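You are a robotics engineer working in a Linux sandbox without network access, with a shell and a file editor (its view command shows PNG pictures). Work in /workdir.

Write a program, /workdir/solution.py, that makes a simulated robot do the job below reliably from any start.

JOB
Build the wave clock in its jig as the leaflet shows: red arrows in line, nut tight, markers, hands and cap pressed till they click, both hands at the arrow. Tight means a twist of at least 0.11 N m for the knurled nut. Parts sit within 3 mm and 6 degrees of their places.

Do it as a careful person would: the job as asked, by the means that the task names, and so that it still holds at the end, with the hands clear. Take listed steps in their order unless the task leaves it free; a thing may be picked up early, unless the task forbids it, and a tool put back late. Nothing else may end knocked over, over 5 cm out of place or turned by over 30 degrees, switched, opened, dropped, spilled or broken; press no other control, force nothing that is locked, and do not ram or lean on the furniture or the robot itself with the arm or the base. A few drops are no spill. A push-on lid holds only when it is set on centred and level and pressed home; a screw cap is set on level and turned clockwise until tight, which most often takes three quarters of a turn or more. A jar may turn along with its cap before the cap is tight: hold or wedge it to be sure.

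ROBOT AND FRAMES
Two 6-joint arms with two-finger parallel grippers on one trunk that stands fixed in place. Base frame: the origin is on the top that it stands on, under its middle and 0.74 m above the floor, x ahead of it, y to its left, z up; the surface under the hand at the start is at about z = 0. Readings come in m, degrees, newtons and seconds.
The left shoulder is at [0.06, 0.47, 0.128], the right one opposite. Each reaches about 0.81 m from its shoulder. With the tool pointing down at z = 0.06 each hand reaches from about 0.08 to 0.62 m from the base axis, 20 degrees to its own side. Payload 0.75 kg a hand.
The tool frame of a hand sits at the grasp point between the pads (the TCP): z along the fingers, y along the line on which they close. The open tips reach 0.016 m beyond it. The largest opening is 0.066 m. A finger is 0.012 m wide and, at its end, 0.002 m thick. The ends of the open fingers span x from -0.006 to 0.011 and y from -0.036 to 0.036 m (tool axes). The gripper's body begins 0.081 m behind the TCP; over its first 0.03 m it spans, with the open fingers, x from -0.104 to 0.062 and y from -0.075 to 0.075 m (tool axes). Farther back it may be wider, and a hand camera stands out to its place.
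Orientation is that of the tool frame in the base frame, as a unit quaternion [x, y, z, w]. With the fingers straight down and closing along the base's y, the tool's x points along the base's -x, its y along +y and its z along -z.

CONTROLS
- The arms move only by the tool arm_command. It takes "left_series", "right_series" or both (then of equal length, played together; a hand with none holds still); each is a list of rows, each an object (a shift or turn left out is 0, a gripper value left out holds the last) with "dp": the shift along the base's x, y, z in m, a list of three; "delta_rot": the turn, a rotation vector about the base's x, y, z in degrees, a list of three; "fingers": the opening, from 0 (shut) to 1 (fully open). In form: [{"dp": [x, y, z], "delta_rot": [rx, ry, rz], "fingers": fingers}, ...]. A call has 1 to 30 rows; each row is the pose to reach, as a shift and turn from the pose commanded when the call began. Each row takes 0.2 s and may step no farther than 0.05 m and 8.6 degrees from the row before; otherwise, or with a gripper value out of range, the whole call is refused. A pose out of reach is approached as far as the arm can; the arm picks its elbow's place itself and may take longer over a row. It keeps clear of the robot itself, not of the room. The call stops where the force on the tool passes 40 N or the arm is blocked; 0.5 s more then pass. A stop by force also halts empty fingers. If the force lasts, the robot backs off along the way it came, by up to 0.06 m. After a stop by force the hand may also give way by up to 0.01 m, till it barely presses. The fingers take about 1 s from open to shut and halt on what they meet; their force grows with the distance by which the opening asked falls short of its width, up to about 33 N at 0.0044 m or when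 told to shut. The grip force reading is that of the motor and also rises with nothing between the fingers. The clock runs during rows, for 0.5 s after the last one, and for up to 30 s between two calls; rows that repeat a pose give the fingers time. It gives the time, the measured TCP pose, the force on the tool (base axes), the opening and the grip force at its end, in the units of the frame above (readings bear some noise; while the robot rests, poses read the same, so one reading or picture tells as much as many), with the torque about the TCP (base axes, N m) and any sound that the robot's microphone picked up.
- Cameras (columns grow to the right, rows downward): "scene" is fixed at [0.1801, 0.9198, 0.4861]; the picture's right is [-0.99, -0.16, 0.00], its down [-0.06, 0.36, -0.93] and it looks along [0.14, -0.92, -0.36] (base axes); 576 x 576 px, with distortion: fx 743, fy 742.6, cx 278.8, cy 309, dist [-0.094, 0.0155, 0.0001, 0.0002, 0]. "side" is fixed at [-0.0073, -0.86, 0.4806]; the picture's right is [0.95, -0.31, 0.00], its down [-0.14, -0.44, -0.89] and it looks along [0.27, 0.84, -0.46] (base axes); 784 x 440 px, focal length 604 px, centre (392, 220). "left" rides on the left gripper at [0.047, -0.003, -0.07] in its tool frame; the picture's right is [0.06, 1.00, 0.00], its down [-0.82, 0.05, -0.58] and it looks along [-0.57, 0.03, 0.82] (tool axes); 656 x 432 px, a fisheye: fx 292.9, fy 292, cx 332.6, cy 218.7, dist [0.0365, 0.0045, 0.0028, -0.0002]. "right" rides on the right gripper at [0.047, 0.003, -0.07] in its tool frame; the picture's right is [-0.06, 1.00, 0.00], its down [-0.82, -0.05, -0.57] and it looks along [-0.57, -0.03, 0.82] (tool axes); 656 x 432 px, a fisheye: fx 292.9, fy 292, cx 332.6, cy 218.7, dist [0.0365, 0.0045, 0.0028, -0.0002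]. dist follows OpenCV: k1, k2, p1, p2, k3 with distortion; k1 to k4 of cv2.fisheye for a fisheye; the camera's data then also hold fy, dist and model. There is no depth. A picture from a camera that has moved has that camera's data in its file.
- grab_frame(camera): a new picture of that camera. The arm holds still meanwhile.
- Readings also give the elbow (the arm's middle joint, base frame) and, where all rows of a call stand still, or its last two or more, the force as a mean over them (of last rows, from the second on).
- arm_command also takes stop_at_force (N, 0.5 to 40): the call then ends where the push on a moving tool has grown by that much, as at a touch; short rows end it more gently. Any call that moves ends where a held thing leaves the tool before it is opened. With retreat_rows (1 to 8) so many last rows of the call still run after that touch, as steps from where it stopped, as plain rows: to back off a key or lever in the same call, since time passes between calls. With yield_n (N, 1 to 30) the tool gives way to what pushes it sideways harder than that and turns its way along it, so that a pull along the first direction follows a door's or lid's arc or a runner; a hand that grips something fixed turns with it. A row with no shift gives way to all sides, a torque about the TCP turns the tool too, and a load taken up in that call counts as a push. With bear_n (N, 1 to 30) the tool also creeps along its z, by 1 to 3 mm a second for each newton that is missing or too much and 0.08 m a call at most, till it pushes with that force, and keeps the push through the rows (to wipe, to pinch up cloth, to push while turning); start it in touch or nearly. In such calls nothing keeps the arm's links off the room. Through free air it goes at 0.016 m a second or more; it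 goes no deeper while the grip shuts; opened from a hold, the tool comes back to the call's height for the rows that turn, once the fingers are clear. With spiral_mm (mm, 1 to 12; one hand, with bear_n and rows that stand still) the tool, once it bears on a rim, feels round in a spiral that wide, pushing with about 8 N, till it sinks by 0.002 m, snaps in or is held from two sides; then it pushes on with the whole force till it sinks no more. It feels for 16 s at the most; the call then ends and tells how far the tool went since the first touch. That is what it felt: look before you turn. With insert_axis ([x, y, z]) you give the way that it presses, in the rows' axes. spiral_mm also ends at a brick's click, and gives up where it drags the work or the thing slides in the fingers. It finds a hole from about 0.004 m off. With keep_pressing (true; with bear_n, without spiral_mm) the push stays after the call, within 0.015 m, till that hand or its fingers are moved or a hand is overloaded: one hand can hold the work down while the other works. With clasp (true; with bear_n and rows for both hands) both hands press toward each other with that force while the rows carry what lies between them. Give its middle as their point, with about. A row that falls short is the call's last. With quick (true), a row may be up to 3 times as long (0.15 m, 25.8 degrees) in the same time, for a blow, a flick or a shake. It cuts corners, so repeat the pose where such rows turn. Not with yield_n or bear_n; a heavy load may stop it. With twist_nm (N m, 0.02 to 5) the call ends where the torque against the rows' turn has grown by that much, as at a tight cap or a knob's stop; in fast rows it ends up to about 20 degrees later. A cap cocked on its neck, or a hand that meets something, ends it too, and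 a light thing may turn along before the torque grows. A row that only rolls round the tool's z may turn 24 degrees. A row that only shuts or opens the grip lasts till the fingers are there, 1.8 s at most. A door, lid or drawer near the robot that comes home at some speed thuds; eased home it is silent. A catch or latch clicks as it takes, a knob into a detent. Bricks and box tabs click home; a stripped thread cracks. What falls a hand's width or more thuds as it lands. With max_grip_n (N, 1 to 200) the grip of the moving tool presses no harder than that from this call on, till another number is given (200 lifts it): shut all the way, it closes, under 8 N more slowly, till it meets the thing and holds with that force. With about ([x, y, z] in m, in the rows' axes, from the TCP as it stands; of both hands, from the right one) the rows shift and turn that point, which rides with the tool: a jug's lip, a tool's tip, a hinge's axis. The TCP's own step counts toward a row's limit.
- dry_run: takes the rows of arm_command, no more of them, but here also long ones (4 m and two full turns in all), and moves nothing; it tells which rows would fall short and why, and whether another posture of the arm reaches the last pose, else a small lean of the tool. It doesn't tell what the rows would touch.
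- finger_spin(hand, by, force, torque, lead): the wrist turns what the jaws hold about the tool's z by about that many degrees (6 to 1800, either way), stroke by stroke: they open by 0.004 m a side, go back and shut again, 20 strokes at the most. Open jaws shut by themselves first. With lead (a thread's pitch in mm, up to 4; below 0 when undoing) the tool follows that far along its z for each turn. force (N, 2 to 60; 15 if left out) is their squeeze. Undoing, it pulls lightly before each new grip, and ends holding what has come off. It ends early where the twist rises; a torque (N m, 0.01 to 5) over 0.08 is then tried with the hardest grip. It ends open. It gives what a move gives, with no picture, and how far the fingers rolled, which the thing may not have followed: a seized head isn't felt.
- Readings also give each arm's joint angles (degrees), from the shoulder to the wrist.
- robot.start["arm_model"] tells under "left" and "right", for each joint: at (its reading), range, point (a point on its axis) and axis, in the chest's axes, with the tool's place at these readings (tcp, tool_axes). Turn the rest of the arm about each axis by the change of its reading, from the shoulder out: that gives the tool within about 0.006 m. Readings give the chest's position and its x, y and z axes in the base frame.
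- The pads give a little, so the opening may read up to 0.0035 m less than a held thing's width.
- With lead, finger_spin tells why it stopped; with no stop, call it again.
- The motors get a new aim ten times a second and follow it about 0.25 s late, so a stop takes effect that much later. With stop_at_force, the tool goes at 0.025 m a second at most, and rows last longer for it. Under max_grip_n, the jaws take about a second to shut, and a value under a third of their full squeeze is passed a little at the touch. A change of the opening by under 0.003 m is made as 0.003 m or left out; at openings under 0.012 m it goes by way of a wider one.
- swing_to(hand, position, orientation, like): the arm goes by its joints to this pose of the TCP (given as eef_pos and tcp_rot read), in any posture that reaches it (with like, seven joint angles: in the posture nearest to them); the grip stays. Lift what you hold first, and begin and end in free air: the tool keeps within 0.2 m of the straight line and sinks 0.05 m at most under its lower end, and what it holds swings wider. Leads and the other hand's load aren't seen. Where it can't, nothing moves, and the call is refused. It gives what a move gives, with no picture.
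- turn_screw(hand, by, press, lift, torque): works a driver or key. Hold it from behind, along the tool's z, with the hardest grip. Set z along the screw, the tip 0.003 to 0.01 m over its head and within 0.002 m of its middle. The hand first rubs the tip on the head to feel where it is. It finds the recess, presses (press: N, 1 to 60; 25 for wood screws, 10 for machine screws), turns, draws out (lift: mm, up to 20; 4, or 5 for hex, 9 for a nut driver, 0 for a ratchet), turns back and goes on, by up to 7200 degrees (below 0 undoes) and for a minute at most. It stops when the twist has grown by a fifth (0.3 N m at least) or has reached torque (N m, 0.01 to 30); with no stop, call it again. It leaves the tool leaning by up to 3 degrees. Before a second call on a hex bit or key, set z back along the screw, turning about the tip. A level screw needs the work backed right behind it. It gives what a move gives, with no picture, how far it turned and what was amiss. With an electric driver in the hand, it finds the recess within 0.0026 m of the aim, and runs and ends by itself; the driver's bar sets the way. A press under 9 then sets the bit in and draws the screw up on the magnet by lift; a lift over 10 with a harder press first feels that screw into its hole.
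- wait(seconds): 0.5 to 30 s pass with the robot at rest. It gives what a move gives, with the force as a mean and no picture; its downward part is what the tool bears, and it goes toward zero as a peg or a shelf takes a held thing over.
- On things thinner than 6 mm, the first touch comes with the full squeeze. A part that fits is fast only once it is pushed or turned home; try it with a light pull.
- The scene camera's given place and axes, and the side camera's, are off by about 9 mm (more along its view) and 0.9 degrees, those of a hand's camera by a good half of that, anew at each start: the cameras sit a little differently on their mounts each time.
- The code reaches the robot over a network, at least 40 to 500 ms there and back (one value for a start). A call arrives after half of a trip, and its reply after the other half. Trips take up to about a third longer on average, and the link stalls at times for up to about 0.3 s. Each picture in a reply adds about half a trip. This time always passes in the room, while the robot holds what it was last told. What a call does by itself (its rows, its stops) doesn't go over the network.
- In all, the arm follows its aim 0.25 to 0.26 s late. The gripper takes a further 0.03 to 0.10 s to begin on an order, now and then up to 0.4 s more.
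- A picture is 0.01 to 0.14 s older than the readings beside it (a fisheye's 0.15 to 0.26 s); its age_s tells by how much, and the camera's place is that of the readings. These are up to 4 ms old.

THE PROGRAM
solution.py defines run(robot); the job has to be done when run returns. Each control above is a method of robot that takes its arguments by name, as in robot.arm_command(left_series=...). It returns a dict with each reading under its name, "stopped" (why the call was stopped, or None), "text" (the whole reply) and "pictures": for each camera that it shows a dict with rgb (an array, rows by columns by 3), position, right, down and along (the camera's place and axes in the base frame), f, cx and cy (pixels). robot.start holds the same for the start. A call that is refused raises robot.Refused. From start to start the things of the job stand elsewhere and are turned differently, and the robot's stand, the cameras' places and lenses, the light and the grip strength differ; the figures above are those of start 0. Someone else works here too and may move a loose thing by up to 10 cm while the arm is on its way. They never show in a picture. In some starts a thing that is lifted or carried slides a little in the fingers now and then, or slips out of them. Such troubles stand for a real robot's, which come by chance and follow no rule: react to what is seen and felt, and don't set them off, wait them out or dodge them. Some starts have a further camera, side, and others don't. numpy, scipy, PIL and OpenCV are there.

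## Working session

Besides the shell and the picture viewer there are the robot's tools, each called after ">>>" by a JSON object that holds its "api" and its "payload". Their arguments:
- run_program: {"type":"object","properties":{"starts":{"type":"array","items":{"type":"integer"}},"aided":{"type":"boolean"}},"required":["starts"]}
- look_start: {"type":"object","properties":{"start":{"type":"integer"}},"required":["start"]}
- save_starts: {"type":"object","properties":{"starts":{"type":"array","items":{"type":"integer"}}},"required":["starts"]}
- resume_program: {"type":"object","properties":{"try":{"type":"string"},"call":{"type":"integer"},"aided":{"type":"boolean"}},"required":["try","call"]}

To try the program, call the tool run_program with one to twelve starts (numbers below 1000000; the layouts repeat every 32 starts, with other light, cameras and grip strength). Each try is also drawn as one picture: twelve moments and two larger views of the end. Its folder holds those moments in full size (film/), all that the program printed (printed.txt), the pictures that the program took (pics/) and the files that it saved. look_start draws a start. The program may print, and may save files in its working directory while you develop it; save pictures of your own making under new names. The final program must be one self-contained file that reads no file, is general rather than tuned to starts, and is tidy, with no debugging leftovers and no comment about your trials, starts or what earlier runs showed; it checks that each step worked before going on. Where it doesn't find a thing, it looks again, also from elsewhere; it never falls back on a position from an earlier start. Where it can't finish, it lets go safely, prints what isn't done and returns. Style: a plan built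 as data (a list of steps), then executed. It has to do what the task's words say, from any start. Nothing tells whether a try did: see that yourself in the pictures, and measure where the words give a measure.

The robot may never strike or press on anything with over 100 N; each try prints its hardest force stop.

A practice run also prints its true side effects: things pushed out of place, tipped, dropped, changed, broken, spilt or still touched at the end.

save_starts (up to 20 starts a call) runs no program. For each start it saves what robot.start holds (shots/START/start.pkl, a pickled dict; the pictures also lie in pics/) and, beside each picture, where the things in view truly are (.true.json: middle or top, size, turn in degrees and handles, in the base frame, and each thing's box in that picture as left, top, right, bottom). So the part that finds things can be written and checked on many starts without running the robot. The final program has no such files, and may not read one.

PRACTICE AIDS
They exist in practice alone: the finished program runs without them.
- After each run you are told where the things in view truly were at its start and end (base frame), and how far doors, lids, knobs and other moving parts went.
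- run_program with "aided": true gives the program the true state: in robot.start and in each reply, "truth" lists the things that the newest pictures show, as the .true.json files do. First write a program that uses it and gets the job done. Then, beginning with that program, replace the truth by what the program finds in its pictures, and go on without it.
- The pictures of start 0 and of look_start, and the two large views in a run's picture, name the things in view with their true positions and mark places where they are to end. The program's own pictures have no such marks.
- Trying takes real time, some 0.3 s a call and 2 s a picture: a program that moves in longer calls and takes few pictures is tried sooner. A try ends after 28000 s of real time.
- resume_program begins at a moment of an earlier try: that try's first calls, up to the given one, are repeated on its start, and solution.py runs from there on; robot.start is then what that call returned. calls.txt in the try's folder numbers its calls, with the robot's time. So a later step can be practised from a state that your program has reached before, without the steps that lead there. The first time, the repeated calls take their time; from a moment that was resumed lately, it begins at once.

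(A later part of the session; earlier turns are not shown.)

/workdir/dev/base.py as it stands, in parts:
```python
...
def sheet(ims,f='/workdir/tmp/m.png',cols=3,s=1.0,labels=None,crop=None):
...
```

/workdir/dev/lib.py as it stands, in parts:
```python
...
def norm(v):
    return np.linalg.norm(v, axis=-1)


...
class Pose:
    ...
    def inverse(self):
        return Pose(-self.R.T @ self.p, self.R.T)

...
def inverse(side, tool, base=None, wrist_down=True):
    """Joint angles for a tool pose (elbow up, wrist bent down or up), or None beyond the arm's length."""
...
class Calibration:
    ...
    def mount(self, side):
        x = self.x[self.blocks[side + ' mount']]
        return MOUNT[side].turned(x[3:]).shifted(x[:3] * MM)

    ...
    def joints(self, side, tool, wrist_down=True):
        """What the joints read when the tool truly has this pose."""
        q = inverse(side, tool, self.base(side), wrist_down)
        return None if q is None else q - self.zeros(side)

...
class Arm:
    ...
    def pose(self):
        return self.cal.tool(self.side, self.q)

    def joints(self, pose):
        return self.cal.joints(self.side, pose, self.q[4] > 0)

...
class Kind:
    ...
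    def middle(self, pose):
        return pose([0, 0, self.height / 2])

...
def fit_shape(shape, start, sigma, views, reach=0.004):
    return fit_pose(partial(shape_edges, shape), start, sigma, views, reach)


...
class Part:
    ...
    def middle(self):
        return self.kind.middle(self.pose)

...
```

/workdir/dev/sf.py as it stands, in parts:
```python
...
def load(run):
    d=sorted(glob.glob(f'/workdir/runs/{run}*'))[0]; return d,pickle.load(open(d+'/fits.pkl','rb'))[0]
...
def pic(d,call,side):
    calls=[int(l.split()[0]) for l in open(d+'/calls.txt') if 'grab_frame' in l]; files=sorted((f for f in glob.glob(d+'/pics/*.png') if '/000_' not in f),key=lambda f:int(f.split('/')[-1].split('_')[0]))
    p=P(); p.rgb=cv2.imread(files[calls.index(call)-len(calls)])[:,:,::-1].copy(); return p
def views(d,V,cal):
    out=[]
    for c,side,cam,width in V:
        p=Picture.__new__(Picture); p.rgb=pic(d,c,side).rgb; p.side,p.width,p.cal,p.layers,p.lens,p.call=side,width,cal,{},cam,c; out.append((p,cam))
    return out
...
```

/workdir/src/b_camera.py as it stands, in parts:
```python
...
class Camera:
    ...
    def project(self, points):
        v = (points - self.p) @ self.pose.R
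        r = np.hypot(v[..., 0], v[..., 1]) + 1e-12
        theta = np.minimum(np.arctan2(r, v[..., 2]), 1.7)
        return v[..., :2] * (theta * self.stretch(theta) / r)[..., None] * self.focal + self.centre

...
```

```bash
cd /workdir; awk '/STEP 25/{f=1} f' runs/041_start35/log.txt | cut -c1-190 | head -120
```

```text
#714 STEP 25 hour hand clicked on
#719   fit refit board_shape d [-0.2, 0.2, 0.1] [0.1 0.  0.1] sup 0.97/170 -> [425.7, -243.7, 0.1] yaw-90.1 tilt0.1
#719   examine hour hand 0.80 [451.1, -268.8, 16.1] yaw-90.2 tilt0.1 d [-0.3, 0.2, -0.0]
#719   plan_move hour hand [451.1, -268.8, 16.1] yaw-90.2 tilt0.1 dial NONE cpu0.0
#719   plan_move hour hand [451.1, -268.8, 16.1] yaw-90.2 tilt0.1 right gripyaw [0.92, -0.38, 0.0] lean 0/0 depth 1.5 to table [115.0, -75.0, 0.3] yaw-75.0 tilt0.0 q [ 29.  24.  94.  -3.  61
#721   fit take hour hand d [0.4, -0.0, 0.0] [-0.   0.  -0.1] sup 0.94/179 -> [451.5, -268.9, 16.1] yaw-90.3 tilt0.1
#725   take w 0.0122 cpu0.1
#727   fit measure_load hour hand d [-0.3, -0.1, 1.1] [ 0.  -0.9 -0.4] sup 0.99/155 -> [-0.3, -0.1, 1.1]
#729   let_go [116.3, -75.6, 0.3] yaw-74.9 tilt0.1 miss [1.3, -0.5, 0.0]
#736   examine hour hand 0.85 [116.3, -76.0, 0.2] yaw-75.0 tilt0.1 d [1.3, -1.0, -0.1]
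#736   plan_move hour hand [116.3, -76.0, 0.2] yaw-75.0 tilt0.1 left gripyaw [-0.92, 0.38, 0.08] lean 5/5 depth 1.5 to dial [349.9, 51.3, 63.7] yaw0.9 tilt0.0 q [ 83.  43.  64.   3.  69. -13
#739   fit take hour hand d [-0.1, 1.1, 0.0] [-0.  -0.  -0.4] sup 0.99/134 -> [116.2, -74.9, 0.2] yaw-75.3 tilt0.1
#746   take w 0.0122 cpu0.2
#748   fit measure_load hour hand d [-0.3, 0.1, 0.9] [ 0.  -0.9 -0.1] sup 0.94/61 -> [-0.3, 0.1, 0.9]
#748   fit refit dial_shape d [-0.5, 0.3, 0.4] [-0.   0.   0.1] sup 0.69/61 -> [349.4, 51.6, 55.4] yaw1.8 tilt0.0
#751     peck [-0.5, 0.8, 3.2] [0.1 0.  0.1] F [ 1.3 -0.6  1. ] w 0.0122
#752   NOTE left None ['heard: snap'] at [351.4, 50.9, 82.0] w 0.0122
#752     push12 [-0.7, 0.4, 1.2] [-0.2 -0.3 -0.1] F [-1.5  2.1  9.6] w 0.0122
#753     push3 [-0.9, 0.6, 1.2] [ 0.  -0.  -0.2] F [-4.5  5.3 -3.6] w 0.0122
#753   let_go [348.5, 52.3, 64.9] yaw0.8 tilt0.0 miss [-0.9, 0.6, 1.2]
#761   fit refit dial_shape d [-0.0, -0.5, 0.0] [ 0.  -0.  -0.7] sup 0.79/253 -> [349.4, 51.1, 55.0] yaw1.1 tilt0.0
#761   see hour hand d [0.0, 0.1, -0.1] [349.4, 51.7, 63.6] yaw0.1 tilt1.1 sup 0.85/184 dial [349.4, 51.1, 55.0] yaw1.1 tilt0.0 jig yaw 0.1 cpu1.2
#761 DONE 25 clock 1862.1
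#761 STEP 26 minute hand clicked on
#765   fit refit board_shape d [0.2, -0.3, -0.0] [ 0. -0.  0.] sup 0.98/127 -> [425.9, -244.1, -0.0] yaw-90.1 tilt0.0
#765   examine minute hand 0.77 [451.4, -144.0, 16.2] yaw-90.2 tilt0.3 d [-0.4, -0.2, 0.0]
#765   plan_move minute hand [451.4, -144.0, 16.2] yaw-90.2 tilt0.3 dial NONE cpu0.0
#765   plan_move minute hand [451.4, -144.0, 16.2] yaw-90.2 tilt0.3 right gripyaw [0.92, -0.38, 0.0] lean 0/0 depth 1.5 to table [115.0, -75.0, 0.3] yaw-75.0 tilt0.0 q [ 41.  37.  72.  -3.  
#767   fit take minute hand d [0.2, 0.4, 0.0] [-0. -0.  0.] sup 0.78/126 -> [451.6, -143.6, 16.2] yaw-90.2 tilt0.3
#774   take w 0.0122 cpu0.1
#776   fit measure_load minute hand d [-0.3, 0.1, 0.9] [-0.1  0.3 -0.2] sup 0.89/112 -> [-0.3, 0.1, 0.9]
#779   let_go [115.2, -74.8, 1.0] yaw-74.8 tilt0.2 miss [0.1, 0.2, 0.7]
#786   examine minute hand 0.83 [114.8, -75.2, 0.3] yaw-74.3 tilt0.3 d [-0.2, -0.2, 0.0]
#786   plan_move minute hand [114.8, -75.2, 0.3] yaw-74.3 tilt0.3 left gripyaw [-0.92, 0.38, 0.08] lean 5/5 depth 1.5 to dial [349.4, 51.1, 72.2] yaw0.6 tilt0.0 q [ 83.  43.  65.   3.  68. -
#789   fit take minute hand d [-0.8, 1.3, 0.0] [ 0.  0. -0.] sup 0.97/146 -> [114.0, -73.9, 0.3] yaw-74.4 tilt0.3
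#792   take w 0.0122 cpu0.2
#794   fit measure_load minute hand d [-0.0, -0.1, 0.5] [ 0.  -0.3 -0.2] sup 0.88/52 -> [-0.0, -0.1, 0.5]
#794   fit refit dial_shape d [-0.1, 1.0, 0.5] [-0.  -0.  -0.1] sup 0.67/60 -> [349.3, 52.1, 55.5] yaw1.0 tilt0.0
#800     peck [-0.2, -0.6, 9.3] [-0.4 -0.2 -0.1] F [ 1.4 -3.6 10. ] w 0.0122
#801     rub [-0.5, 0.4, 2.0] [ 0.4  0.1 -0.2] F [-1.7  2.7 -1.4] w 0.0122
#802   NOTE left None ['heard: snap'] at [350.4, 51.7, 90.9] w 0.0122
#802     push12 [-0.6, 0.2, 0.4] [ 0.   0.  -0.1] F [-0.5  0.7 11.3] w 0.0122
#803     push3 [-0.6, 0.2, 0.4] [ 0.   0.  -0.1] F [ 0.  -1.   3.1] w 0.0122
#803   let_go [348.6, 52.3, 72.7] yaw0.4 tilt0.0 miss [-0.6, 0.2, 0.4]
#811   fit refit dial_shape d [-0.1, -0.9, 0.0] [-0.  -0.  -0.3] sup 0.78/262 -> [349.1, 51.2, 55.0] yaw0.7 tilt0.0
#811   see minute hand d [-0.1, 0.0, -0.0] [349.2, 52.1, 72.2] yaw0.2 tilt0.9 sup 0.65/185 dial [349.1, 51.2, 55.0] yaw0.7 tilt0.0 jig yaw 0.1 cpu1.3
#811 DONE 26 clock 1981.9
#811 STEP 27 red cap clicked on
#815   examine red cap 0.78 [357.0, -303.1, 0.1] yaw-0.0 tilt0.0 d [0.6, -0.9, 0.1]
#815   plan_move red cap [357.0, -303.1, 0.1] yaw-0.0 tilt0.0 right gripyaw  lean 15/15 depth 1.5 to dial [349.1, 51.2, 80.1] yaw60.4 tilt0.0 q [ 35.   4. 130. -18.  34.  49.] [62. 42. 52. -
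#817   fit take red cap d [1.1, -0.6, 0.0] [0. 0. 0.] sup 0.67/38 -> [358.1, -303.8, 0.1] yaw-0.0 tilt0.0
#821   take w 0.011 cpu0.1
#823   fit measure_load red cap d [-0.1, -0.1, 1.4] [ 0.  -0.2 -0. ] sup 1.00/28 -> [-0.1, -0.1, 1.4]
#823   fit refit dial_shape d [-0.0, -0.0, 0.2] [-0.1  0.   0.1] sup 0.73/90 -> [349.1, 51.2, 55.2] yaw0.8 tilt0.1
#830     peck [0.3, -1.0, 6.3] [ 0.3 -0.1 -0.2] F [-3.9 -8.   2.6] w 0.011
#833     peck [0.3, 0.0, 6.3] [ 0.3 -0.2 -0.1] F [-4.4 -8.5  1.5] w 0.011
#841     peck [-0.7, -0.5, 6.7] [ 0.5 -0.3  0.2] F [-2.7 -5.9  2.4] w 0.011
#849     peck [0.3, 0.4, 6.2] [ 0.6 -0.4  0.1] F [-2.7 -4.2  3.2] w 0.011
#857     peck [0.3, -0.9, 6.2] [ 0.4 -0.2 -0. ] F [-3.9 -6.5  2. ] w 0.011
#858   NOTE right stopped in row 5 (right hand): it sank and bears again, or is held from two sides; the commanded pose is now the measured one ['the right tool went since the first touch: [
#858     spiral [-1.6, -5.3, 1.1] [ 0.2 -0.1 -0.1] F [3.  6.1 4.8] w 0.0108
#859   fit measure_load red cap d [-0.3, 0.0, 0.5] [-0.  -0.8  0. ] sup 1.00/26 -> [-0.3, 0.0, 0.5]
#859 PRINT Setback: the red cap has not gone in.
#859 RECOVER
#862   fit measure_load red cap d [-0.2, 0.0, 0.5] [ 0.  -0.5 -0. ] sup 1.00/27 -> [-0.2, 0.0, 0.5]
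#862   fit refit dial_shape d [0.2, 0.2, 0.3] [-0.   0.  -0.1] sup 0.73/90 -> [349.3, 51.4, 55.3] yaw0.6 tilt0.0
#869     peck [1.1, -0.1, 6.5] [ 0.4 -0.3 -0.1] F [-4.  -9.2  6.3] w 0.0108
#877     peck [0.6, 1.4, 6.5] [ 0.4 -0.3  0.1] F [ 3.4  7.7 12.3] w 0.0108
#885     peck [-0.3, -0.3, 6.6] [ 0.3 -0.2  0. ] F [-3.6 -6.4  4.4] w 0.0108
#890     peck [0.3, -0.2, 6.5] [ 0.5 -0.2  0. ] F [-1.2 -4.3  5.6] w 0.0108
#896     peck [0.2, -0.7, 6.5] [ 0.4 -0.2  0. ] F [-3.7 -5.9  5.7] w 0.0108
#897   NOTE right stopped in row 5 (right hand): it sank and bears again, or is held from two sides; the commanded pose is now the measured one ['the right tool went since the first touch: [
#897     spiral [-3.1, -6.8, -0.7] [ 0.7 -0.4 -0.3] F [-0.2  0.1  0.3] w 0.011
#898   fit measure_load red cap d [0.1, -0.2, 1.2] [0.  0.4 0. ] sup 0.77/20 -> [0.1, -0.2, 1.2]
#898 PRINT Setback: the red cap has not gone in.
#898 RECOVER
#900   fit measure_load red cap d [0.2, -0.1, -0.0] [0.  0.6 0. ] sup 0.78/21 -> [0.2, -0.1, -0.0]
#902   fit measure_load red cap d [0.2, -0.1, -0.3] [0.  0.4 0. ] sup 0.81/22 -> [0.2, -0.1, -0.3]
#904   let_go [114.7, -74.7, 3.4] yaw105.2 tilt0.2 miss [-0.3, 0.3, 0.1]
#911   examine red cap 0.73 [114.4, -78.0, -0.1] yaw0.0 tilt0.0 d [-0.6, -3.0, -3.4]
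#911   plan_move red cap [114.4, -78.0, -0.1] yaw0.0 tilt0.0 left gripyaw  lean 5/5 depth 2.5 to dial [349.3, 51.4, 80.1] yaw-59.6 tilt0.0 q [83. 44. 64.  2. 69. -5.] [54. 30. 72.  2. 74. -3
#914   fit take red cap d [0.0, -0.5, -0.0] [-0.  0.  0.] sup 0.47/29 -> [114.4, -78.5, -0.1] yaw0.0 tilt0.0
#917   take w 0.011 cpu0.2
#919   fit measure_load red cap d [-0.1, 0.0, 4.4] [ 0.  -0.1  0. ] sup 0.53/17 -> [-0.1, 0.0, 4.4]
#919   fit refit dial_shape d [-0.2, -0.5, 0.2] [ 0. -0.  0.] sup 0.71/74 -> [349.1, 51.0, 55.2] yaw0.7 tilt0.0
#926     peck [1.5, -1.6, 7.2] [-0.8 -0.6 -0. ] F [ 1.2 -1.4  5.1] w 0.011
#931     peck [0.9, -2.3, 6.8] [-0.6 -0.6 -0.1] F [-1.2  1.6  1.7] w 0.011
#939     peck [0.7, -0.1, 8.2] [-0.6 -0.6 -0. ] F [-1.1  2.1  5.9] w 0.011
#947     peck [1.3, -1.8, 7.0] [-0.8 -0.6  0.1] F [ 0.8 -0.5  3.1] w 0.011
#955     peck [-3.0, -2.6, 6.1] [-0.7 -0.2 -0.4] F [-0.9 -1.8  4.6] w 0.011
#956   NOTE left None ['the left tool went since the first touch: [0.0011, -0.0034, -0.0027]'] at [348.2, 42.8, 96.6] w 0.011
#956     spiral [-2.0, -6.3, 3.1] [-0.3 -1.9  2. ] F [ 5.2 10.3  9.7] w 0.011
#957   fit measure_load red cap d [-0.0, 0.2, 0.4] [-0.  -0.1  0. ] sup 0.68/21 -> [-0.0, 0.2, 0.4]
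#957 PRINT Setback: the red cap has not gone in.
#957 RECOVER
#960   fit measure_load red cap d [-0.3, -0.0, 0.9] [-0.  -0.1  0. ] sup 0.69/22 -> [-0.3, -0.0, 0.9]
#960   fit refit dial_shape d [-0.0, -0.1, 0.0] [-0.  0.  0.] sup 0.03/2 -> [349.1, 50.8, 55.0] yaw0.7 tilt0.0
#960   fit refit dial_shape d [-0.0, -0.1, 0.0] [-0.  0.  0.] sup 0.04/2 -> [349.1, 50.8, 55.0] yaw3.7 tilt0.0
#960   fit refit dial_shape d [-0.0, -0.1, 0.0] [-0.  0.  0.] sup 0.03/2 -> [349.1, 50.8, 55.0] yaw-2.3 tilt0.0
#960   fit refit dial_shape d [-0.0, -0.1, 0.0] [-0.  0.  0.] sup 0.04/2 -> [349.1, 50.8, 55.0] yaw6.7 tilt0.0
#960   fit refit dial_shape d [-0.0, -0.1, 0.0] [-0.  0.  0.] sup 0.03/2 -> [349.1, 50.8, 55.0] yaw-5.3 tilt0.0
#960   fit refit dial_shape d [-0.0, -0.1, 0.0] [-0.  0.  0.] sup 0.04/2 -> [349.1, 50.8, 55.0] yaw9.7 tilt0.0
#960   fit refit dial_shape d [-0.0, -0.1, 0.0] [-0.  0.  0.] sup 0.03/2 -> [349.1, 50.8, 55.0] yaw-8.3 tilt0.0
#967   NOTE left stopped in row 16 (left hand): the force on the tool passed its limit at 43 N (the readings are from after the stop); the commanded pose is now the measured one ['stopped in
#967     peck [-15.1, -12.3, 15.8] [-1.4 -0.3 -1.4] F [-2.7  3.6 -0.8] w 0.011
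#975     peck [2.9, 1.0, 4.2] [-0.2 -0.2  0.2] F [ 0.8 -1.2  7.9] w 0.011
#983     peck [0.1, 1.6, 4.4] [-0.2 -0.1  0.2] F [ 0.3 -0.8  5.7] w 0.011
#986     peck [0.2, 1.0, 4.3] [-0.2 -0.2 -0.1] F [ 0.9 -0.3  7.6] w 0.011
#989     peck [0.5, 2.0, 4.1] [-0.  -0.   0.1] F [-1.1  2.2  5.8] w 0.011
#990   NOTE left None ['the left tool went since the first touch: [0.0024, 0.0011, -0.0003]'] at [352.8, 51.5, 96.3] w 0.011
#990     spiral [2.7, 2.8, 4.1] [-1.  -0.7  0.4] F [ 6.3 -7.2 11.7] w 0.011
#998     peck [4.0, 4.1, 3.8] [-0.1 -0.2  0.6] F [ 3.2 -1.8  9. ] w 0.011
#999   fit measure_load red cap d [-0.0, -0.0, -3.8] [0. 0. 0.] sup 0.57/17 -> [-0.0, -0.0, -3.8]
#999 PRINT Setback: the red cap has not gone in.
#999 RECOVER
#1001   fit measure_load red cap d [-0.2, -0.0, 4.1] [-0.  -0.1  0. ] sup 0.65/20 -> [-0.2, -0.0, 4.1]
#1003   fit measure_load red cap d [-0.1, -0.0, 0.5] [ 0.  -0.1 -0. ] sup 0.45/14 -> [-0.1, -0.0, 0.5]
#1010   let_go [114.4, -74.5, 4.9] yaw-90.0 tilt0.1 miss [-0.5, 0.5, -0.9]
#1018   examine red cap 0.71 [115.1, -74.9, -0.1] yaw0.0 tilt0.0 d [0.1, 0.1, -5.9]
#1018   plan_move red cap [115.1, -74.9, -0.1] yaw0.0 tilt0.0 left gripyaw  lean 5/5 depth 2.5 to dial [349.1, 51.0, 80.1] yaw-59.6 tilt0.0 q [83. 43. 65.  2. 68. -5.] [55. 30. 72.  2. 74. -
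```

```bash
cd /workdir; cat dev/pp.py dev/sf.py; cat dev/ins.py | head -40; ls runs/041_start35/pics | grep png | awk -F_ '$1>805' | tr '\n' ' '
```

```text
# whole pictures by call: python pp.py run call call ... [-s scale]
from sf import *
a=sys.argv[1:]; s=1
if '-s' in a: s=float(a[-1]); a=a[:-2]
d=sorted(glob.glob(f'/workdir/runs/{a[0]}*'))[0]
sheet([cv2.resize(pic(d,int(c),'').rgb,None,fx=s,fy=s,interpolation=cv2.INTER_AREA) for c in a[1:]],cols=2 if s>0.7 else 3,labels=a[1:])
# show fits: python sf.py run call[:who] ...
from dv import *
import sys,glob
def load(run):
    d=sorted(glob.glob(f'/workdir/runs/{run}*'))[0]; return d,pickle.load(open(d+'/fits.pkl','rb'))[0]
class P: pass
def pic(d,call,side):
    calls=[int(l.split()[0]) for l in open(d+'/calls.txt') if 'grab_frame' in l]; files=sorted((f for f in glob.glob(d+'/pics/*.png') if '/000_' not in f),key=lambda f:int(f.split('/')[-1].split('_')[0]))
    p=P(); p.rgb=cv2.imread(files[calls.index(call)-len(calls)])[:,:,::-1].copy(); return p
def views(d,V,cal):
    out=[]
    for c,side,cam,width in V:
        p=Picture.__new__(Picture); p.rgb=pic(d,c,side).rgb; p.side,p.width,p.cal,p.layers,p.lens,p.call=side,width,cal,{},cam,c; out.append((p,cam))
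    return out
if __name__=='__main__':
  ims=[];lab=[]
  for spec in sys.argv[1:]:
    run,call,*who=spec.split(':'); d,F=load(run)
    S=[f for f in F if f[0]==int(call) and (not who or who[0] in f[1] or who[0] in getattr(f[2],'name',''))]
    n,w,what,f,V=max(S,key=lambda f:f[3].count or f[3].support) if len(who)<2 else S[int(who[1])]
    for c,side,cam,width in V:
        p=pic(d,c,side)
        if isinstance(what,Kind): im=crop(p,cam,what,f.pose,*((149,1) if what in POINTED else (49,3)))
        else:
            im=p.rgb
            for o,_ in what(f.pose.inverse()(cam.p)):
                for u in cam.project(f.pose(o.points)): cv2.circle(im,tuple(u.round().astype(int).tolist()),1,(255,0,255),-1)
            im=cv2.resize(im,(455,299),interpolation=cv2.INTER_AREA)
        ims.append(im); lab.append(f'{run} #{c} {w[:8]} {f.support:.2f}')
  sheet(ims,cols=4 if max(i.shape[1] for i in ims)<310 else 3,labels=lab)
# insertion statistics: python ins.py run...
import re,glob,sys
for f in sorted(sum((glob.glob(f'../runs/{p}*/log.txt') for p in sys.argv[1:]),[])):
    out=[]; cur=''; yaws=[]
    for l in open(f):
        m=re.search(r'plan_move (large|small|hour|minute|red).* (left|right) .* to dial',l)
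        if m: out.append(cur); cur=m[1][0].upper()+m[2][0]+':'
        if 'STEP' in l and cur: out.append(cur); cur=''
        if not cur: continue
        m=re.match(r'#\d+ +(peck|rub|spiral|push\d+) (at )?',l)
        if m: cur+={'peck':'p','rub':'r','spiral':'S','push12':'1','push20':'2','push26':'3','push31':'4'}.get(m[1],'')
        if 'let_go' in l: cur+='|'
        if 'heard: snap' in l: cur+='*'
        if 'heard: pop' in l: cur+='POP'
        if 'Setback' in l: cur+='!'
    print(f[8:].split('/')[0].replace('_start','_'),' '.join(o for o in out if o))
1024_left.png 1027_left.png 1067_left.png 1069_left.png 1071_left.png 1084_right.png 1086_right.png 1089_left.png 1096_left.png 1130_left.png 1133_left.png 1139_left.png 1142_left.png 1144_left.png 811_left.png 822_right.png 824_right.png 826_right.png 828_right.png 830_right.png 840_right.png 848_right.png 850_right.png 853_left.png 858_left.png 873_right.png 875_right.png 878_right.png 880_right.png 882_right.png 888_right.png 924_right.png 927_right.png 964_right.png 966_right.png 968_right.png 975_right.png 977_right.png 980_left.png 986_left.png 
```

```bash
cd /workdir/dev; python3 ins.py 041 | cut -c1-420; python3 pp.py 041_start35 811 815 823 859 898 919 957 960 1070 -s 0.66
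```

```text
041_35 Ll:p1*2| Lr:p*1| Ll:ppp1*2| Ll:p*1| Sr:*p| Sr:p*1| Sr:*p| Sr:p1*2| Sr:pp1*2| Sr:p1*2| Sl:p*1| Sl:ppp1*2| Hl:p*1| Ml:pr*1| Rr:pppppS!pppppS!| Rl:pppppS!pppppSp!|
041_38 Ll:p1*2| Lr:p*p| Lr:pp1*2| Ll:p*1| Sr:p*1| Sr:p*1| Sr:p*1| Sr:p1*2| Sr:p*1| Sr:p*1| Sl:p*1| Sl:p*1| Hr:p*1| Ml:ppr*1| Rr:pp1*2|
041_42 Ll:ppp*1| Lr:p*1| Lr:p*1| Lr:p*1| Sr:p*1| Sr:p*1| Sr:p*1| Sr:p*1| Sr:p1*2| Sr:p*1| Sr:pp*1| Sr:p*1| Hr:p*1| Mr:p*1| Rr:pp1*2|
041_44 Ll:p*1| Lr:ppp*1| Ll:p*1| Ll:p*1| Sl:p*1| Sl:p1*2| Sr:*p| Sr:p*1| Sr:p1*2| Sl:p*1| Sl:p1*2| Sl:p*1| Hl:p*1| Ml:p1*2| Rr:pppppS1|1*2
041_45 Lr:p*1| Ll:ppp*1| Ll:p*1| Ll:! Ll:! Ll:! Ll:! Ll:!
041_48 Ll:ppp*1| Lr:*p| Lr:p*1| Ll:p*1| Sr:p*1| Sr:p*1| Sl:ppp*1| Sr:*p| Sr:p*1| Sl:p*1| Sl:p*1| Sl:p*1| Hl:p*1| Ml:p*1| Rr:p*1|
041_53 Ll:p*1| Lr:ppp*1| Ll:p*1| Ll:p*1| Sr:pp*1| Sr:p*1| Sr:p*1| Sr:p*1| Sr:ppppp*S| Sr:p1*2| Sl:p*1| Sl:p*1| Hl:p*1| Ml:pr*1| Rr:p1*2|
041_61 Ll:p*1| Lr:ppp1*2| Lr:ppppp*1| Ll:ppppp*S| Sr:pp*1| Sr:p*1| Sr:p1*2| Sr:p*1| Sr:p1*2| Sr:*p| Sl:p*1| Sl:*p| Hr:p*1|
```

View /workdir/tmp/m.png

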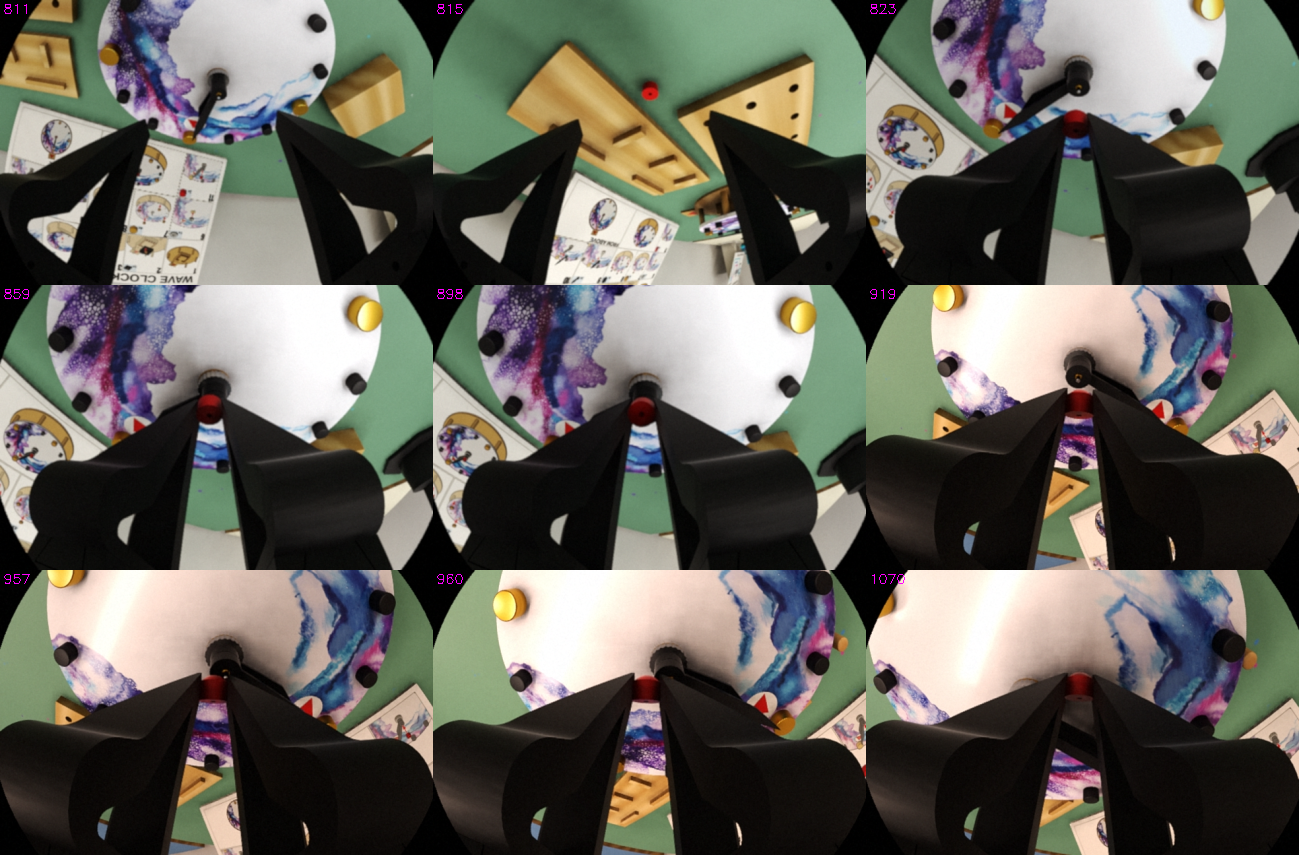

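```bash
cd /workdir/dev; cat > capz.py <<'E'
from sf import *
ims=[];lab=[]
for run in sys.argv[1:]:
    d,F=load(run)
    S=[f for f in F if getattr(f[2],'name','')=='red cap' and f[1] in('examine','take','measure_load')]
    n27=[int(l.split()[0][1:]) for l in open(d+'/log.txt') if 'STEP 27' in l]
    if not n27: continue
    S=[f for f in S if f[0]>n27[0]][:3]
    for n,w,what,f,V in S:
        for c,side,cam,width in V[:2]:
            p=pic(d,c,side); u=cam.project(what.middle(f.pose)).round().astype(int)
            im=p.rgb[max(0,u[1]-27):u[1]+27,max(0,u[0]-27):u[0]+27].astype(float)/255
            ims.append((cv2.resize(im,None,fx=3,fy=3,interpolation=cv2.INTER_CUBIC).clip(0,1)**0.7*255).astype(np.uint8)); lab.append(f'{run[-2:]} {c} {w[:4]}')
sheet(ims,cols=8,labels=lab)
E
python3 capz.py 041_start35 041_start38 041_start42 041_start44 041_start48 041_start53 040_start34 040_start36 040_start51 040_start60
```

```text
(no output)
```

View /workdir/tmp/m.png

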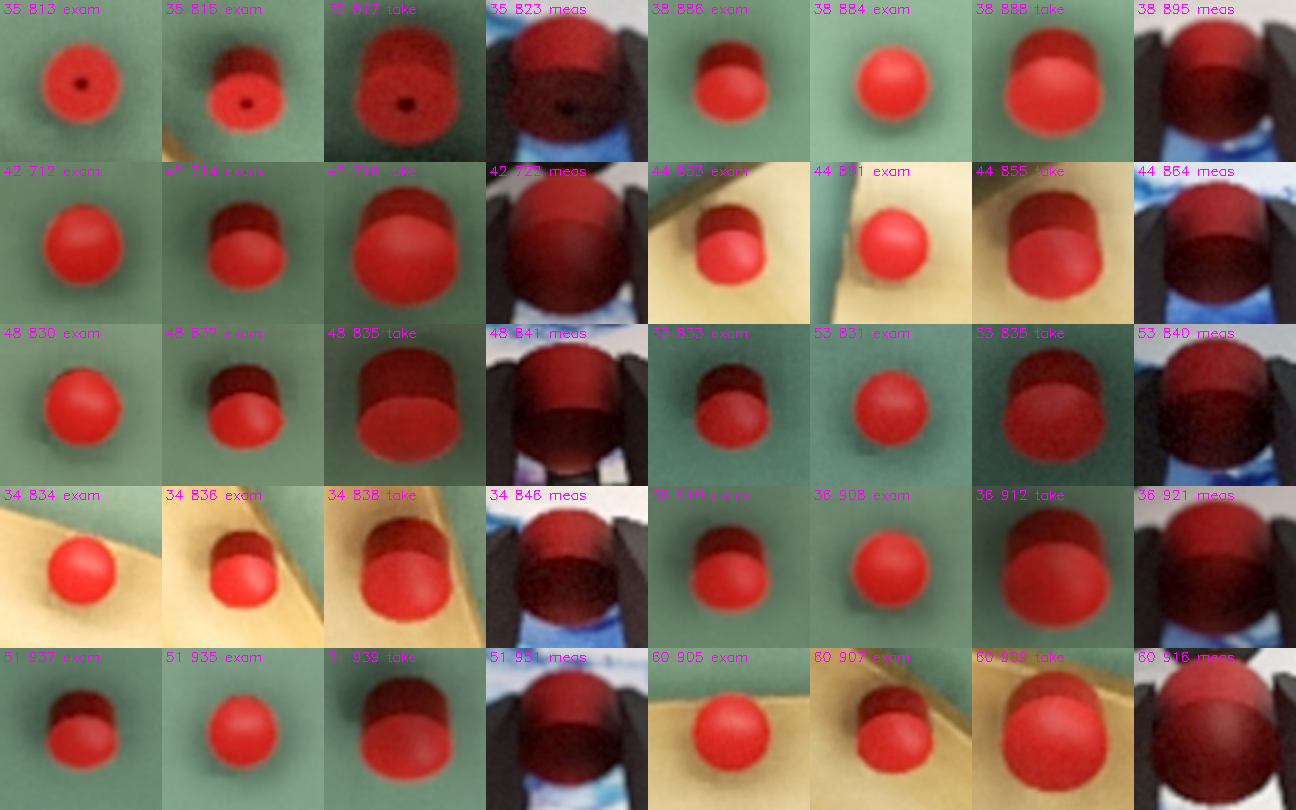

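```bash
cd /workdir; awk '/STEP 25/{f=1} f' runs/041_start61/log.txt | cut -c1-220 | head -48; echo; awk '/STEP 16/{f=1} f' runs/041_start45/log.txt | cut -c1-260 | head -12; cd dev; python3 pp.py 041_start61 883 885 -s 1
```

```text
#849 STEP 25 hour hand clicked on
#854   fit refit board_shape d [-0.3, -0.5, -0.1] [ 0. -0. -0.] sup 0.96/163 -> [429.8, -239.7, -0.1] yaw-90.5 tilt0.0
#854   examine hour hand 0.88 [455.0, -264.8, 16.3] yaw-90.7 tilt0.4 d [-0.3, -0.3, -0.0]
#854   plan_move hour hand [455.0, -264.8, 16.3] yaw-90.7 tilt0.4 right gripyaw [-0.91, -0.38, 0.16] lean 10/10 depth 1.5 to dial [348.0, 47.0, 63.7] yaw1.2 tilt0.0 q [ 31.  26.  92.  -7.  62. 106.] [62. 48. 42. -3. 80. 
#857   fit take hour hand d [0.2, 0.3, 0.0] [-0.   0.   0.4] sup 0.99/112 -> [455.2, -264.5, 16.3] yaw-90.2 tilt0.4
#862   take w 0.0122 cpu0.2
#865   fit measure_load hour hand d [-0.4, 0.1, 0.6] [-0.  -0.9  0.5] sup 1.00/58 -> [-0.4, 0.1, 0.6]
#865   fit refit dial_shape d [-0.0, 0.2, 0.5] [0.  0.  0.2] sup 0.77/67 -> [348.0, 47.2, 55.5] yaw2.8 tilt0.0
#872     peck [-0.5, -0.7, 3.3] [-0.2  0.3 -0.2] F [1.4 2.2 1.2] w 0.0122
#873   NOTE right None ['heard: snap'] at [349.6, 47.5, 81.7] w 0.0122
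#873     push12 [-0.5, -0.5, 0.4] [-0. -0. -0.] F [-3.8 -6.   6.1] w 0.0122
#874     push3 [-0.5, -0.5, 0.6] [-0.2  0.1 -0.1] F [-0.5  1.3  1. ] w 0.0122
#874   let_go [347.4, 46.7, 64.3] yaw1.3 tilt0.2 miss [-0.5, -0.5, 0.6]
#881   fit refit dial_shape d [-0.0, -0.6, 0.1] [ 0.   0.  -0.3] sup 0.80/230 -> [347.9, 46.6, 55.1] yaw2.5 tilt0.0
#881   see hour hand d [-0.4, -0.8, 0.3] [347.6, 46.4, 64.0] yaw2.0 tilt0.8 sup 0.85/189 dial [347.9, 46.6, 55.0] yaw2.5 tilt0.0 jig yaw -0.3 cpu1.1
#881 DONE 25 clock 1969.1
#881 STEP 26 minute hand clicked on
#885   fit refit board_shape d [2.3, 0.6, -0.0] [-0.1 -0.   0.2] sup 0.71/87 -> [432.1, -239.1, -0.0] yaw-90.3 tilt0.1
#885   examine minute hand 0.70 [458.6, -137.9, 8.0] yaw-90.9 tilt0.1 d [2.1, 1.3, -8.1]
#885   plan_move minute hand [458.6, -137.9, 8.0] yaw-90.9 tilt0.1 dial NONE cpu0.0
#885   plan_move minute hand [458.6, -137.9, 8.0] yaw-90.9 tilt0.1 table NONE cpu0.8
#885   plan_move minute hand [458.6, -137.9, 8.0] yaw-90.9 tilt0.1 table NONE cpu0.8
#885   plan_move minute hand [458.6, -137.9, 8.0] yaw-90.9 tilt0.1 table NONE cpu0.8
#885 PRINT Setback: the minute hand lies where no hand can take it.
#885 RECOVER
#889   fit refit board_shape d [-0.3, 0.2, 0.0] [-0.1  0.   0.1] sup 0.72/83 -> [431.8, -238.9, 0.0] yaw-90.2 tilt0.1
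#889   examine minute hand 0.70 [457.9, -137.7, 8.1] yaw-90.4 tilt0.2 d [-0.6, 0.2, 0.1]
#889   plan_move minute hand [457.9, -137.7, 8.1] yaw-90.4 tilt0.2 dial NONE cpu0.0
#889   plan_move minute hand [457.9, -137.7, 8.1] yaw-90.4 tilt0.2 table NONE cpu0.8
#889   plan_move minute hand [457.9, -137.7, 8.1] yaw-90.4 tilt0.2 table NONE cpu0.8
#889   plan_move minute hand [457.9, -137.7, 8.1] yaw-90.4 tilt0.2 table NONE cpu0.8
#889 PRINT Setback: the minute hand lies where no hand can take it.
#889 RECOVER
#893   fit refit board_shape d [0.4, -0.1, -0.1] [-0.1 -0.  -0. ] sup 0.71/86 -> [432.2, -238.9, -0.1] yaw-90.2 tilt0.1
#893   examine minute hand 0.68 [458.4, -137.8, 8.0] yaw-90.9 tilt0.1 d [0.5, -0.1, -0.0]
#893   plan_move minute hand [458.4, -137.8, 8.0] yaw-90.9 tilt0.1 dial NONE cpu0.0
#893   plan_move minute hand [458.4, -137.8, 8.0] yaw-90.9 tilt0.1 table NONE cpu0.8
#893   plan_move minute hand [458.4, -137.8, 8.0] yaw-90.9 tilt0.1 table NONE cpu0.8
#893   plan_move minute hand [458.4, -137.8, 8.0] yaw-90.9 tilt0.1 table NONE cpu0.8
#893 PRINT Setback: the minute hand lies where no hand can take it.
#893 RECOVER
#897   fit refit board_shape d [0.0, 0.4, -0.1] [-0.1 -0.  -0. ] sup 0.70/83 -> [432.2, -238.6, -0.1] yaw-90.2 tilt0.1
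#897   examine minute hand 0.70 [458.6, -137.5, 8.0] yaw-91.0 tilt0.2 d [0.2, 0.3, -0.0]
#897   plan_move minute hand [458.6, -137.5, 8.0] yaw-91.0 tilt0.2 dial NONE cpu0.0
#897   plan_move minute hand [458.6, -137.5, 8.0] yaw-91.0 tilt0.2 table NONE cpu0.8
#897   plan_move minute hand [458.6, -137.5, 8.0] yaw-91.0 tilt0.2 table NONE cpu0.8
#897   plan_move minute hand [458.6, -137.5, 8.0] yaw-91.0 tilt0.2 table NONE cpu0.8
#897 PRINT Setback: the minute hand lies where no hand can take it.

#502 STEP 16 marker clicked in at 9
#507   examine large marker 0.87 [8.0, -167.3, 5.8] yaw-0.0 tilt0.0 d [-0.1, -0.0, -0.2]
#507   plan_move large marker [8.0, -167.3, 5.8] yaw-0.0 tilt0.0 left gripyaw  lean 30/30 depth 1.5 to dial [302.7, 196.2, 55.0] yaw-46.5 tilt0.0 q [ 90.  46.  63.  21.  45. 138.] [48. 29. 85.  2. 95.  1.] cpu0.4
#508 PRINT Setback: the left arm has no clear way to [ 0.013 -0.159  0.041].
#508 RECOVER
#512   examine large marker 0.77 [7.6, -167.2, 5.7] yaw-0.0 tilt0.1 d [-0.3, 0.2, -0.1]
#512   plan_move large marker [7.6, -167.2, 5.7] yaw-0.0 tilt0.1 left gripyaw  lean 30/30 depth 1.5 to dial [302.7, 196.2, 55.0] yaw-46.5 tilt0.0 q [ 90.  46.  63.  21.  45. 138.] [48. 29. 85.  2. 95.  1.] cpu0.5
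#513 PRINT Setback: the left arm has no clear way to [ 0.013 -0.159  0.041].
#513 RECOVER
#517   examine large marker 0.88 [8.0, -167.2, 5.5] yaw-0.0 tilt0.1 d [0.3, -0.0, -0.1]
#517   plan_move large marker [8.0, -167.2, 5.5] yaw-0.0 tilt0.1 left gripyaw  lean 30/30 depth 1.5 to dial [302.7, 196.2, 55.0] yaw-46.5 tilt0.0 q [ 90.  46.  63.  21.  45. 138.] [48. 29. 85.  2. 95.  1.] cpu0.5
#518 PRINT Setback: the left arm has no clear way to [ 0.013 -0.159  0.041].
```

View /workdir/tmp/m.png

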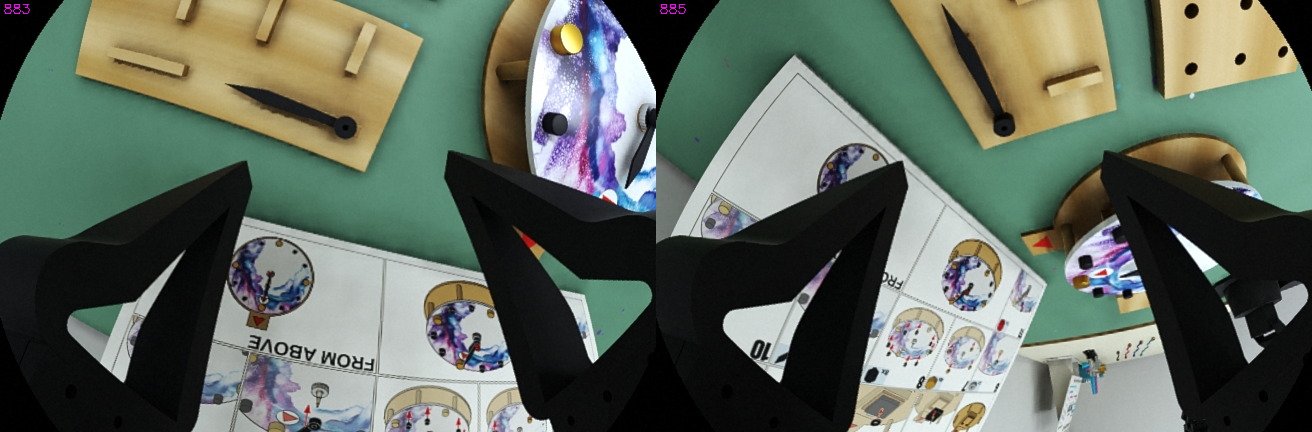

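```bash
cd /workdir/dev; cat > q1.py <<'E'
from sf import *
np.set_printoptions(precision=2,suppress=True,linewidth=190)
run='041_start61'; d=sorted(glob.glob(f'/workdir/runs/{run}*'))[0]; F,cal=pickle.load(open(d+'/fits.pkl','rb'))
for k in cal.blocks: print(k,cal.x[cal.blocks[k]], np.sqrt(np.diag(cal.covariance))[cal.blocks[k]] if 'right' in k else '')
for n,w,what,f,V in F:
    if n in(854,885,889) and w=='refit':
        for v in views(d,V,cal):
            g=fit_shape(what,f.pose,(5,5,.01,.01,.01,3),[v],0.006); q=cal.joints(v[0].side,v[1].pose@cal.mount(v[0].side).inverse())
            print(n,v[0].call,v[0].side,g.pose.p*1000,round(g.pose.yaw,2),round(g.support,2),g.count,'q',q.round())
E
python3 q1.py; grep -n -A12 -E "^#(882|884|886|888) " ../runs/041_start61/replies.txt | grep -E "^[0-9]+.#|right_joint|right_eef" | cut -c1-150; sed -n 880,890p ../runs/041_start61/calls.txt
```

```text
left arm [ 1.45  0.92 -0.31 -0.39 -0.08 -0.02 -0.26  0.65  1.64 -0.82 -3.51] 
left mount [ 1.48  4.15 -5.9   0.13  0.05  0.14] 
left lens [ 0.05 -0.61  0.24] 
right arm [-1.1   1.77 -0.33 -0.07  0.21  0.78 -0.11 -0.14 -4.02  1.88 -0.64] [5.93 4.71 0.25 0.06 0.06 0.44 0.08 0.05 0.02 0.04 0.06]
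right mount [-2.7  -5.43  0.31  0.13 -0.55  0.03] [0.05 0.06 0.09 0.04 0.04 0.05]
right lens [ 0.04 -0.37  0.52] [0.04 0.25 0.21]
dial [ -9.27 -19.08   0.02  -0.    -0.    -3.77] 
jig [ 1.01 -1.05 -0.04 -0.    0.   -0.33] 
tray [  3.7  -27.62   0.     0.    -0.     0.8 ] 
rack [-1.89 -1.58  0.01  0.    0.    1.31] 
854 852 right [ 429.9  -239.76   -0.08] -90.47 0.92 89 q [24. 28. 69.  7. 93. 13.]
854 854 right [ 429.68 -239.24   -0.08] -90.49 0.97 72 q [ 16.   3. 110.  20.  51. -48.]
885 883 right [ 432.12 -238.94   -0.01] -90.26 0.96 71 q [ 37.  53.  26.   7. 112.  15.]
885 885 right [ 430.03 -239.38   -0.01] -90.47 1.0 47 q [ 30.  15.  93.  19.  55. -44.]
889 887 right [ 431.84 -238.8     0.01] -90.21 0.96 67 q [ 37.  53.  28.   7. 110.  15.]
889 889 right [ 430.25 -239.11    0.01] -90.42 1.0 46 q [ 30.  16.  93.  19.  54. -45.]
15793:#882 arm_command {} [15]
15804-right_eef_pos: [0.4709, -0.1296, 0.1275]
15816:#884 arm_command {} [17]
15827-right_eef_pos: [0.4484, -0.1815, 0.1257]
15839:#886 arm_command {} [17]
15850-right_eef_pos: [0.4728, -0.1303, 0.1158]
15862:#888 arm_command {} [17]
15873-right_eef_pos: [0.4508, -0.1789, 0.1188]
880 1969.1 s arm_command
881 1969.2 s grab_frame
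882 1973.8 s arm_command
883 1974.0 s grab_frame
884 1978.1 s arm_command
885 1978.2 s grab_frame
886 1985.0 s arm_command
887 1985.1 s grab_frame
888 1989.3 s arm_command
889 1989.4 s grab_frame
890 1996.2 s arm_command
```

```bash
cd /workdir/dev; cat > q2.py <<'E'
from sf import *
np.set_printoptions(precision=1,suppress=True,linewidth=190)
rows=[]
for d in sorted(glob.glob('/workdir/runs/04[01]*')):
    if not os.path.exists(d+'/fits.pkl'): continue
    F,cal=pickle.load(open(d+'/fits.pkl','rb'))
    for n,w,what,f,V in F:
        if w=='refit' and len(V)==2 and f.support>0.4:
            vs=views(d,V,cal)
            g=[fit_shape(what,f.pose,(5,5,.01,.01,.01,3),[v],0.004) for v in vs]
            q=[cal.joints(v[0].side,v[1].pose@cal.mount(v[0].side).inverse()) for v in vs]
            if min(x.count for x in g)>30 and all(x is not None for x in q): rows.append((min(x[2] for x in q),norm(g[0].pose.p-g[1].pose.p)*1000,d[-2:],n,what.func.__name__[:4],q[0].round(),q[1].round()))
a=np.array([r[:2] for r in rows])
for lo,hi in((20,30),(30,35),(35,40),(40,50),(50,60),(60,80),(80,150)):
    s=a[(a[:,0]>=lo)&(a[:,0]<hi),1]
    if len(s): print(lo,hi,len(s),np.percentile(s,[50,90,100]))
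for r in sorted(rows,key=lambda r:-r[1])[:12]: print(round(r[1],1),*r[2:])
E
sed -i 's/^import sys,glob/import sys,glob,os/' sf.py; python3 q2.py
```

```text
20 30 18 [0.6 2.4 2.5]
30 35 2 [0.3 0.4 0.4]
40 50 6 [0.2 0.3 0.3]
50 60 17 [0.3 0.4 0.5]
60 80 59 [0.2 0.5 0.6]
80 150 119 [0.3 0.5 0.9]
2.5 61 901 boar [ 37.  54.  25.   7. 112.  15.] [ 31.  16.  93.  19.  54. -44.]
2.5 61 897 boar [ 37.  53.  26.   7. 111.  15.] [ 30.  16.  94.  19.  54. -45.]
2.3 61 893 boar [ 37.  52.  26.   7. 111.  14.] [ 31.  16.  93.  19.  54. -45.]
2.1 61 885 boar [ 37.  53.  26.   7. 112.  15.] [ 30.  15.  93.  19.  55. -44.]
2.0 61 905 boar [ 37.  52.  29.   7. 109.  14.] [ 31.  16.  93.  19.  54. -45.]
1.6 61 889 boar [ 37.  53.  28.   7. 110.  15.] [ 30.  16.  93.  19.  54. -45.]
0.9 51 622 boar [62. 21. 88.  1. 81. 14.] [ 55.   1. 120.  15.  43. -48.]
0.8 36 188 dial [ 39.  -1. 104.   1.  91. -17.] [ 54. -29. 134. -12.  64.  49.]
0.8 53 366 dial [ 58.  50.  30.  -6. 110. -16.] [ 63.  17.  89. -16.  57.  39.]
0.7 34 453 boar [ 71.   8. 108.   1.  76.  11.] [ 63. -13. 136.  17.  45. -53.]
0.7 35 264 dial [ 56.  53.  25.  -1. 115. -13.] [ 60.  17.  89. -12.  60.  43.]
0.7 48 131 boar [ 49.  55.  29.   2. 111.  12.] [ 45.  22.  90.  14.  56. -45.]
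```

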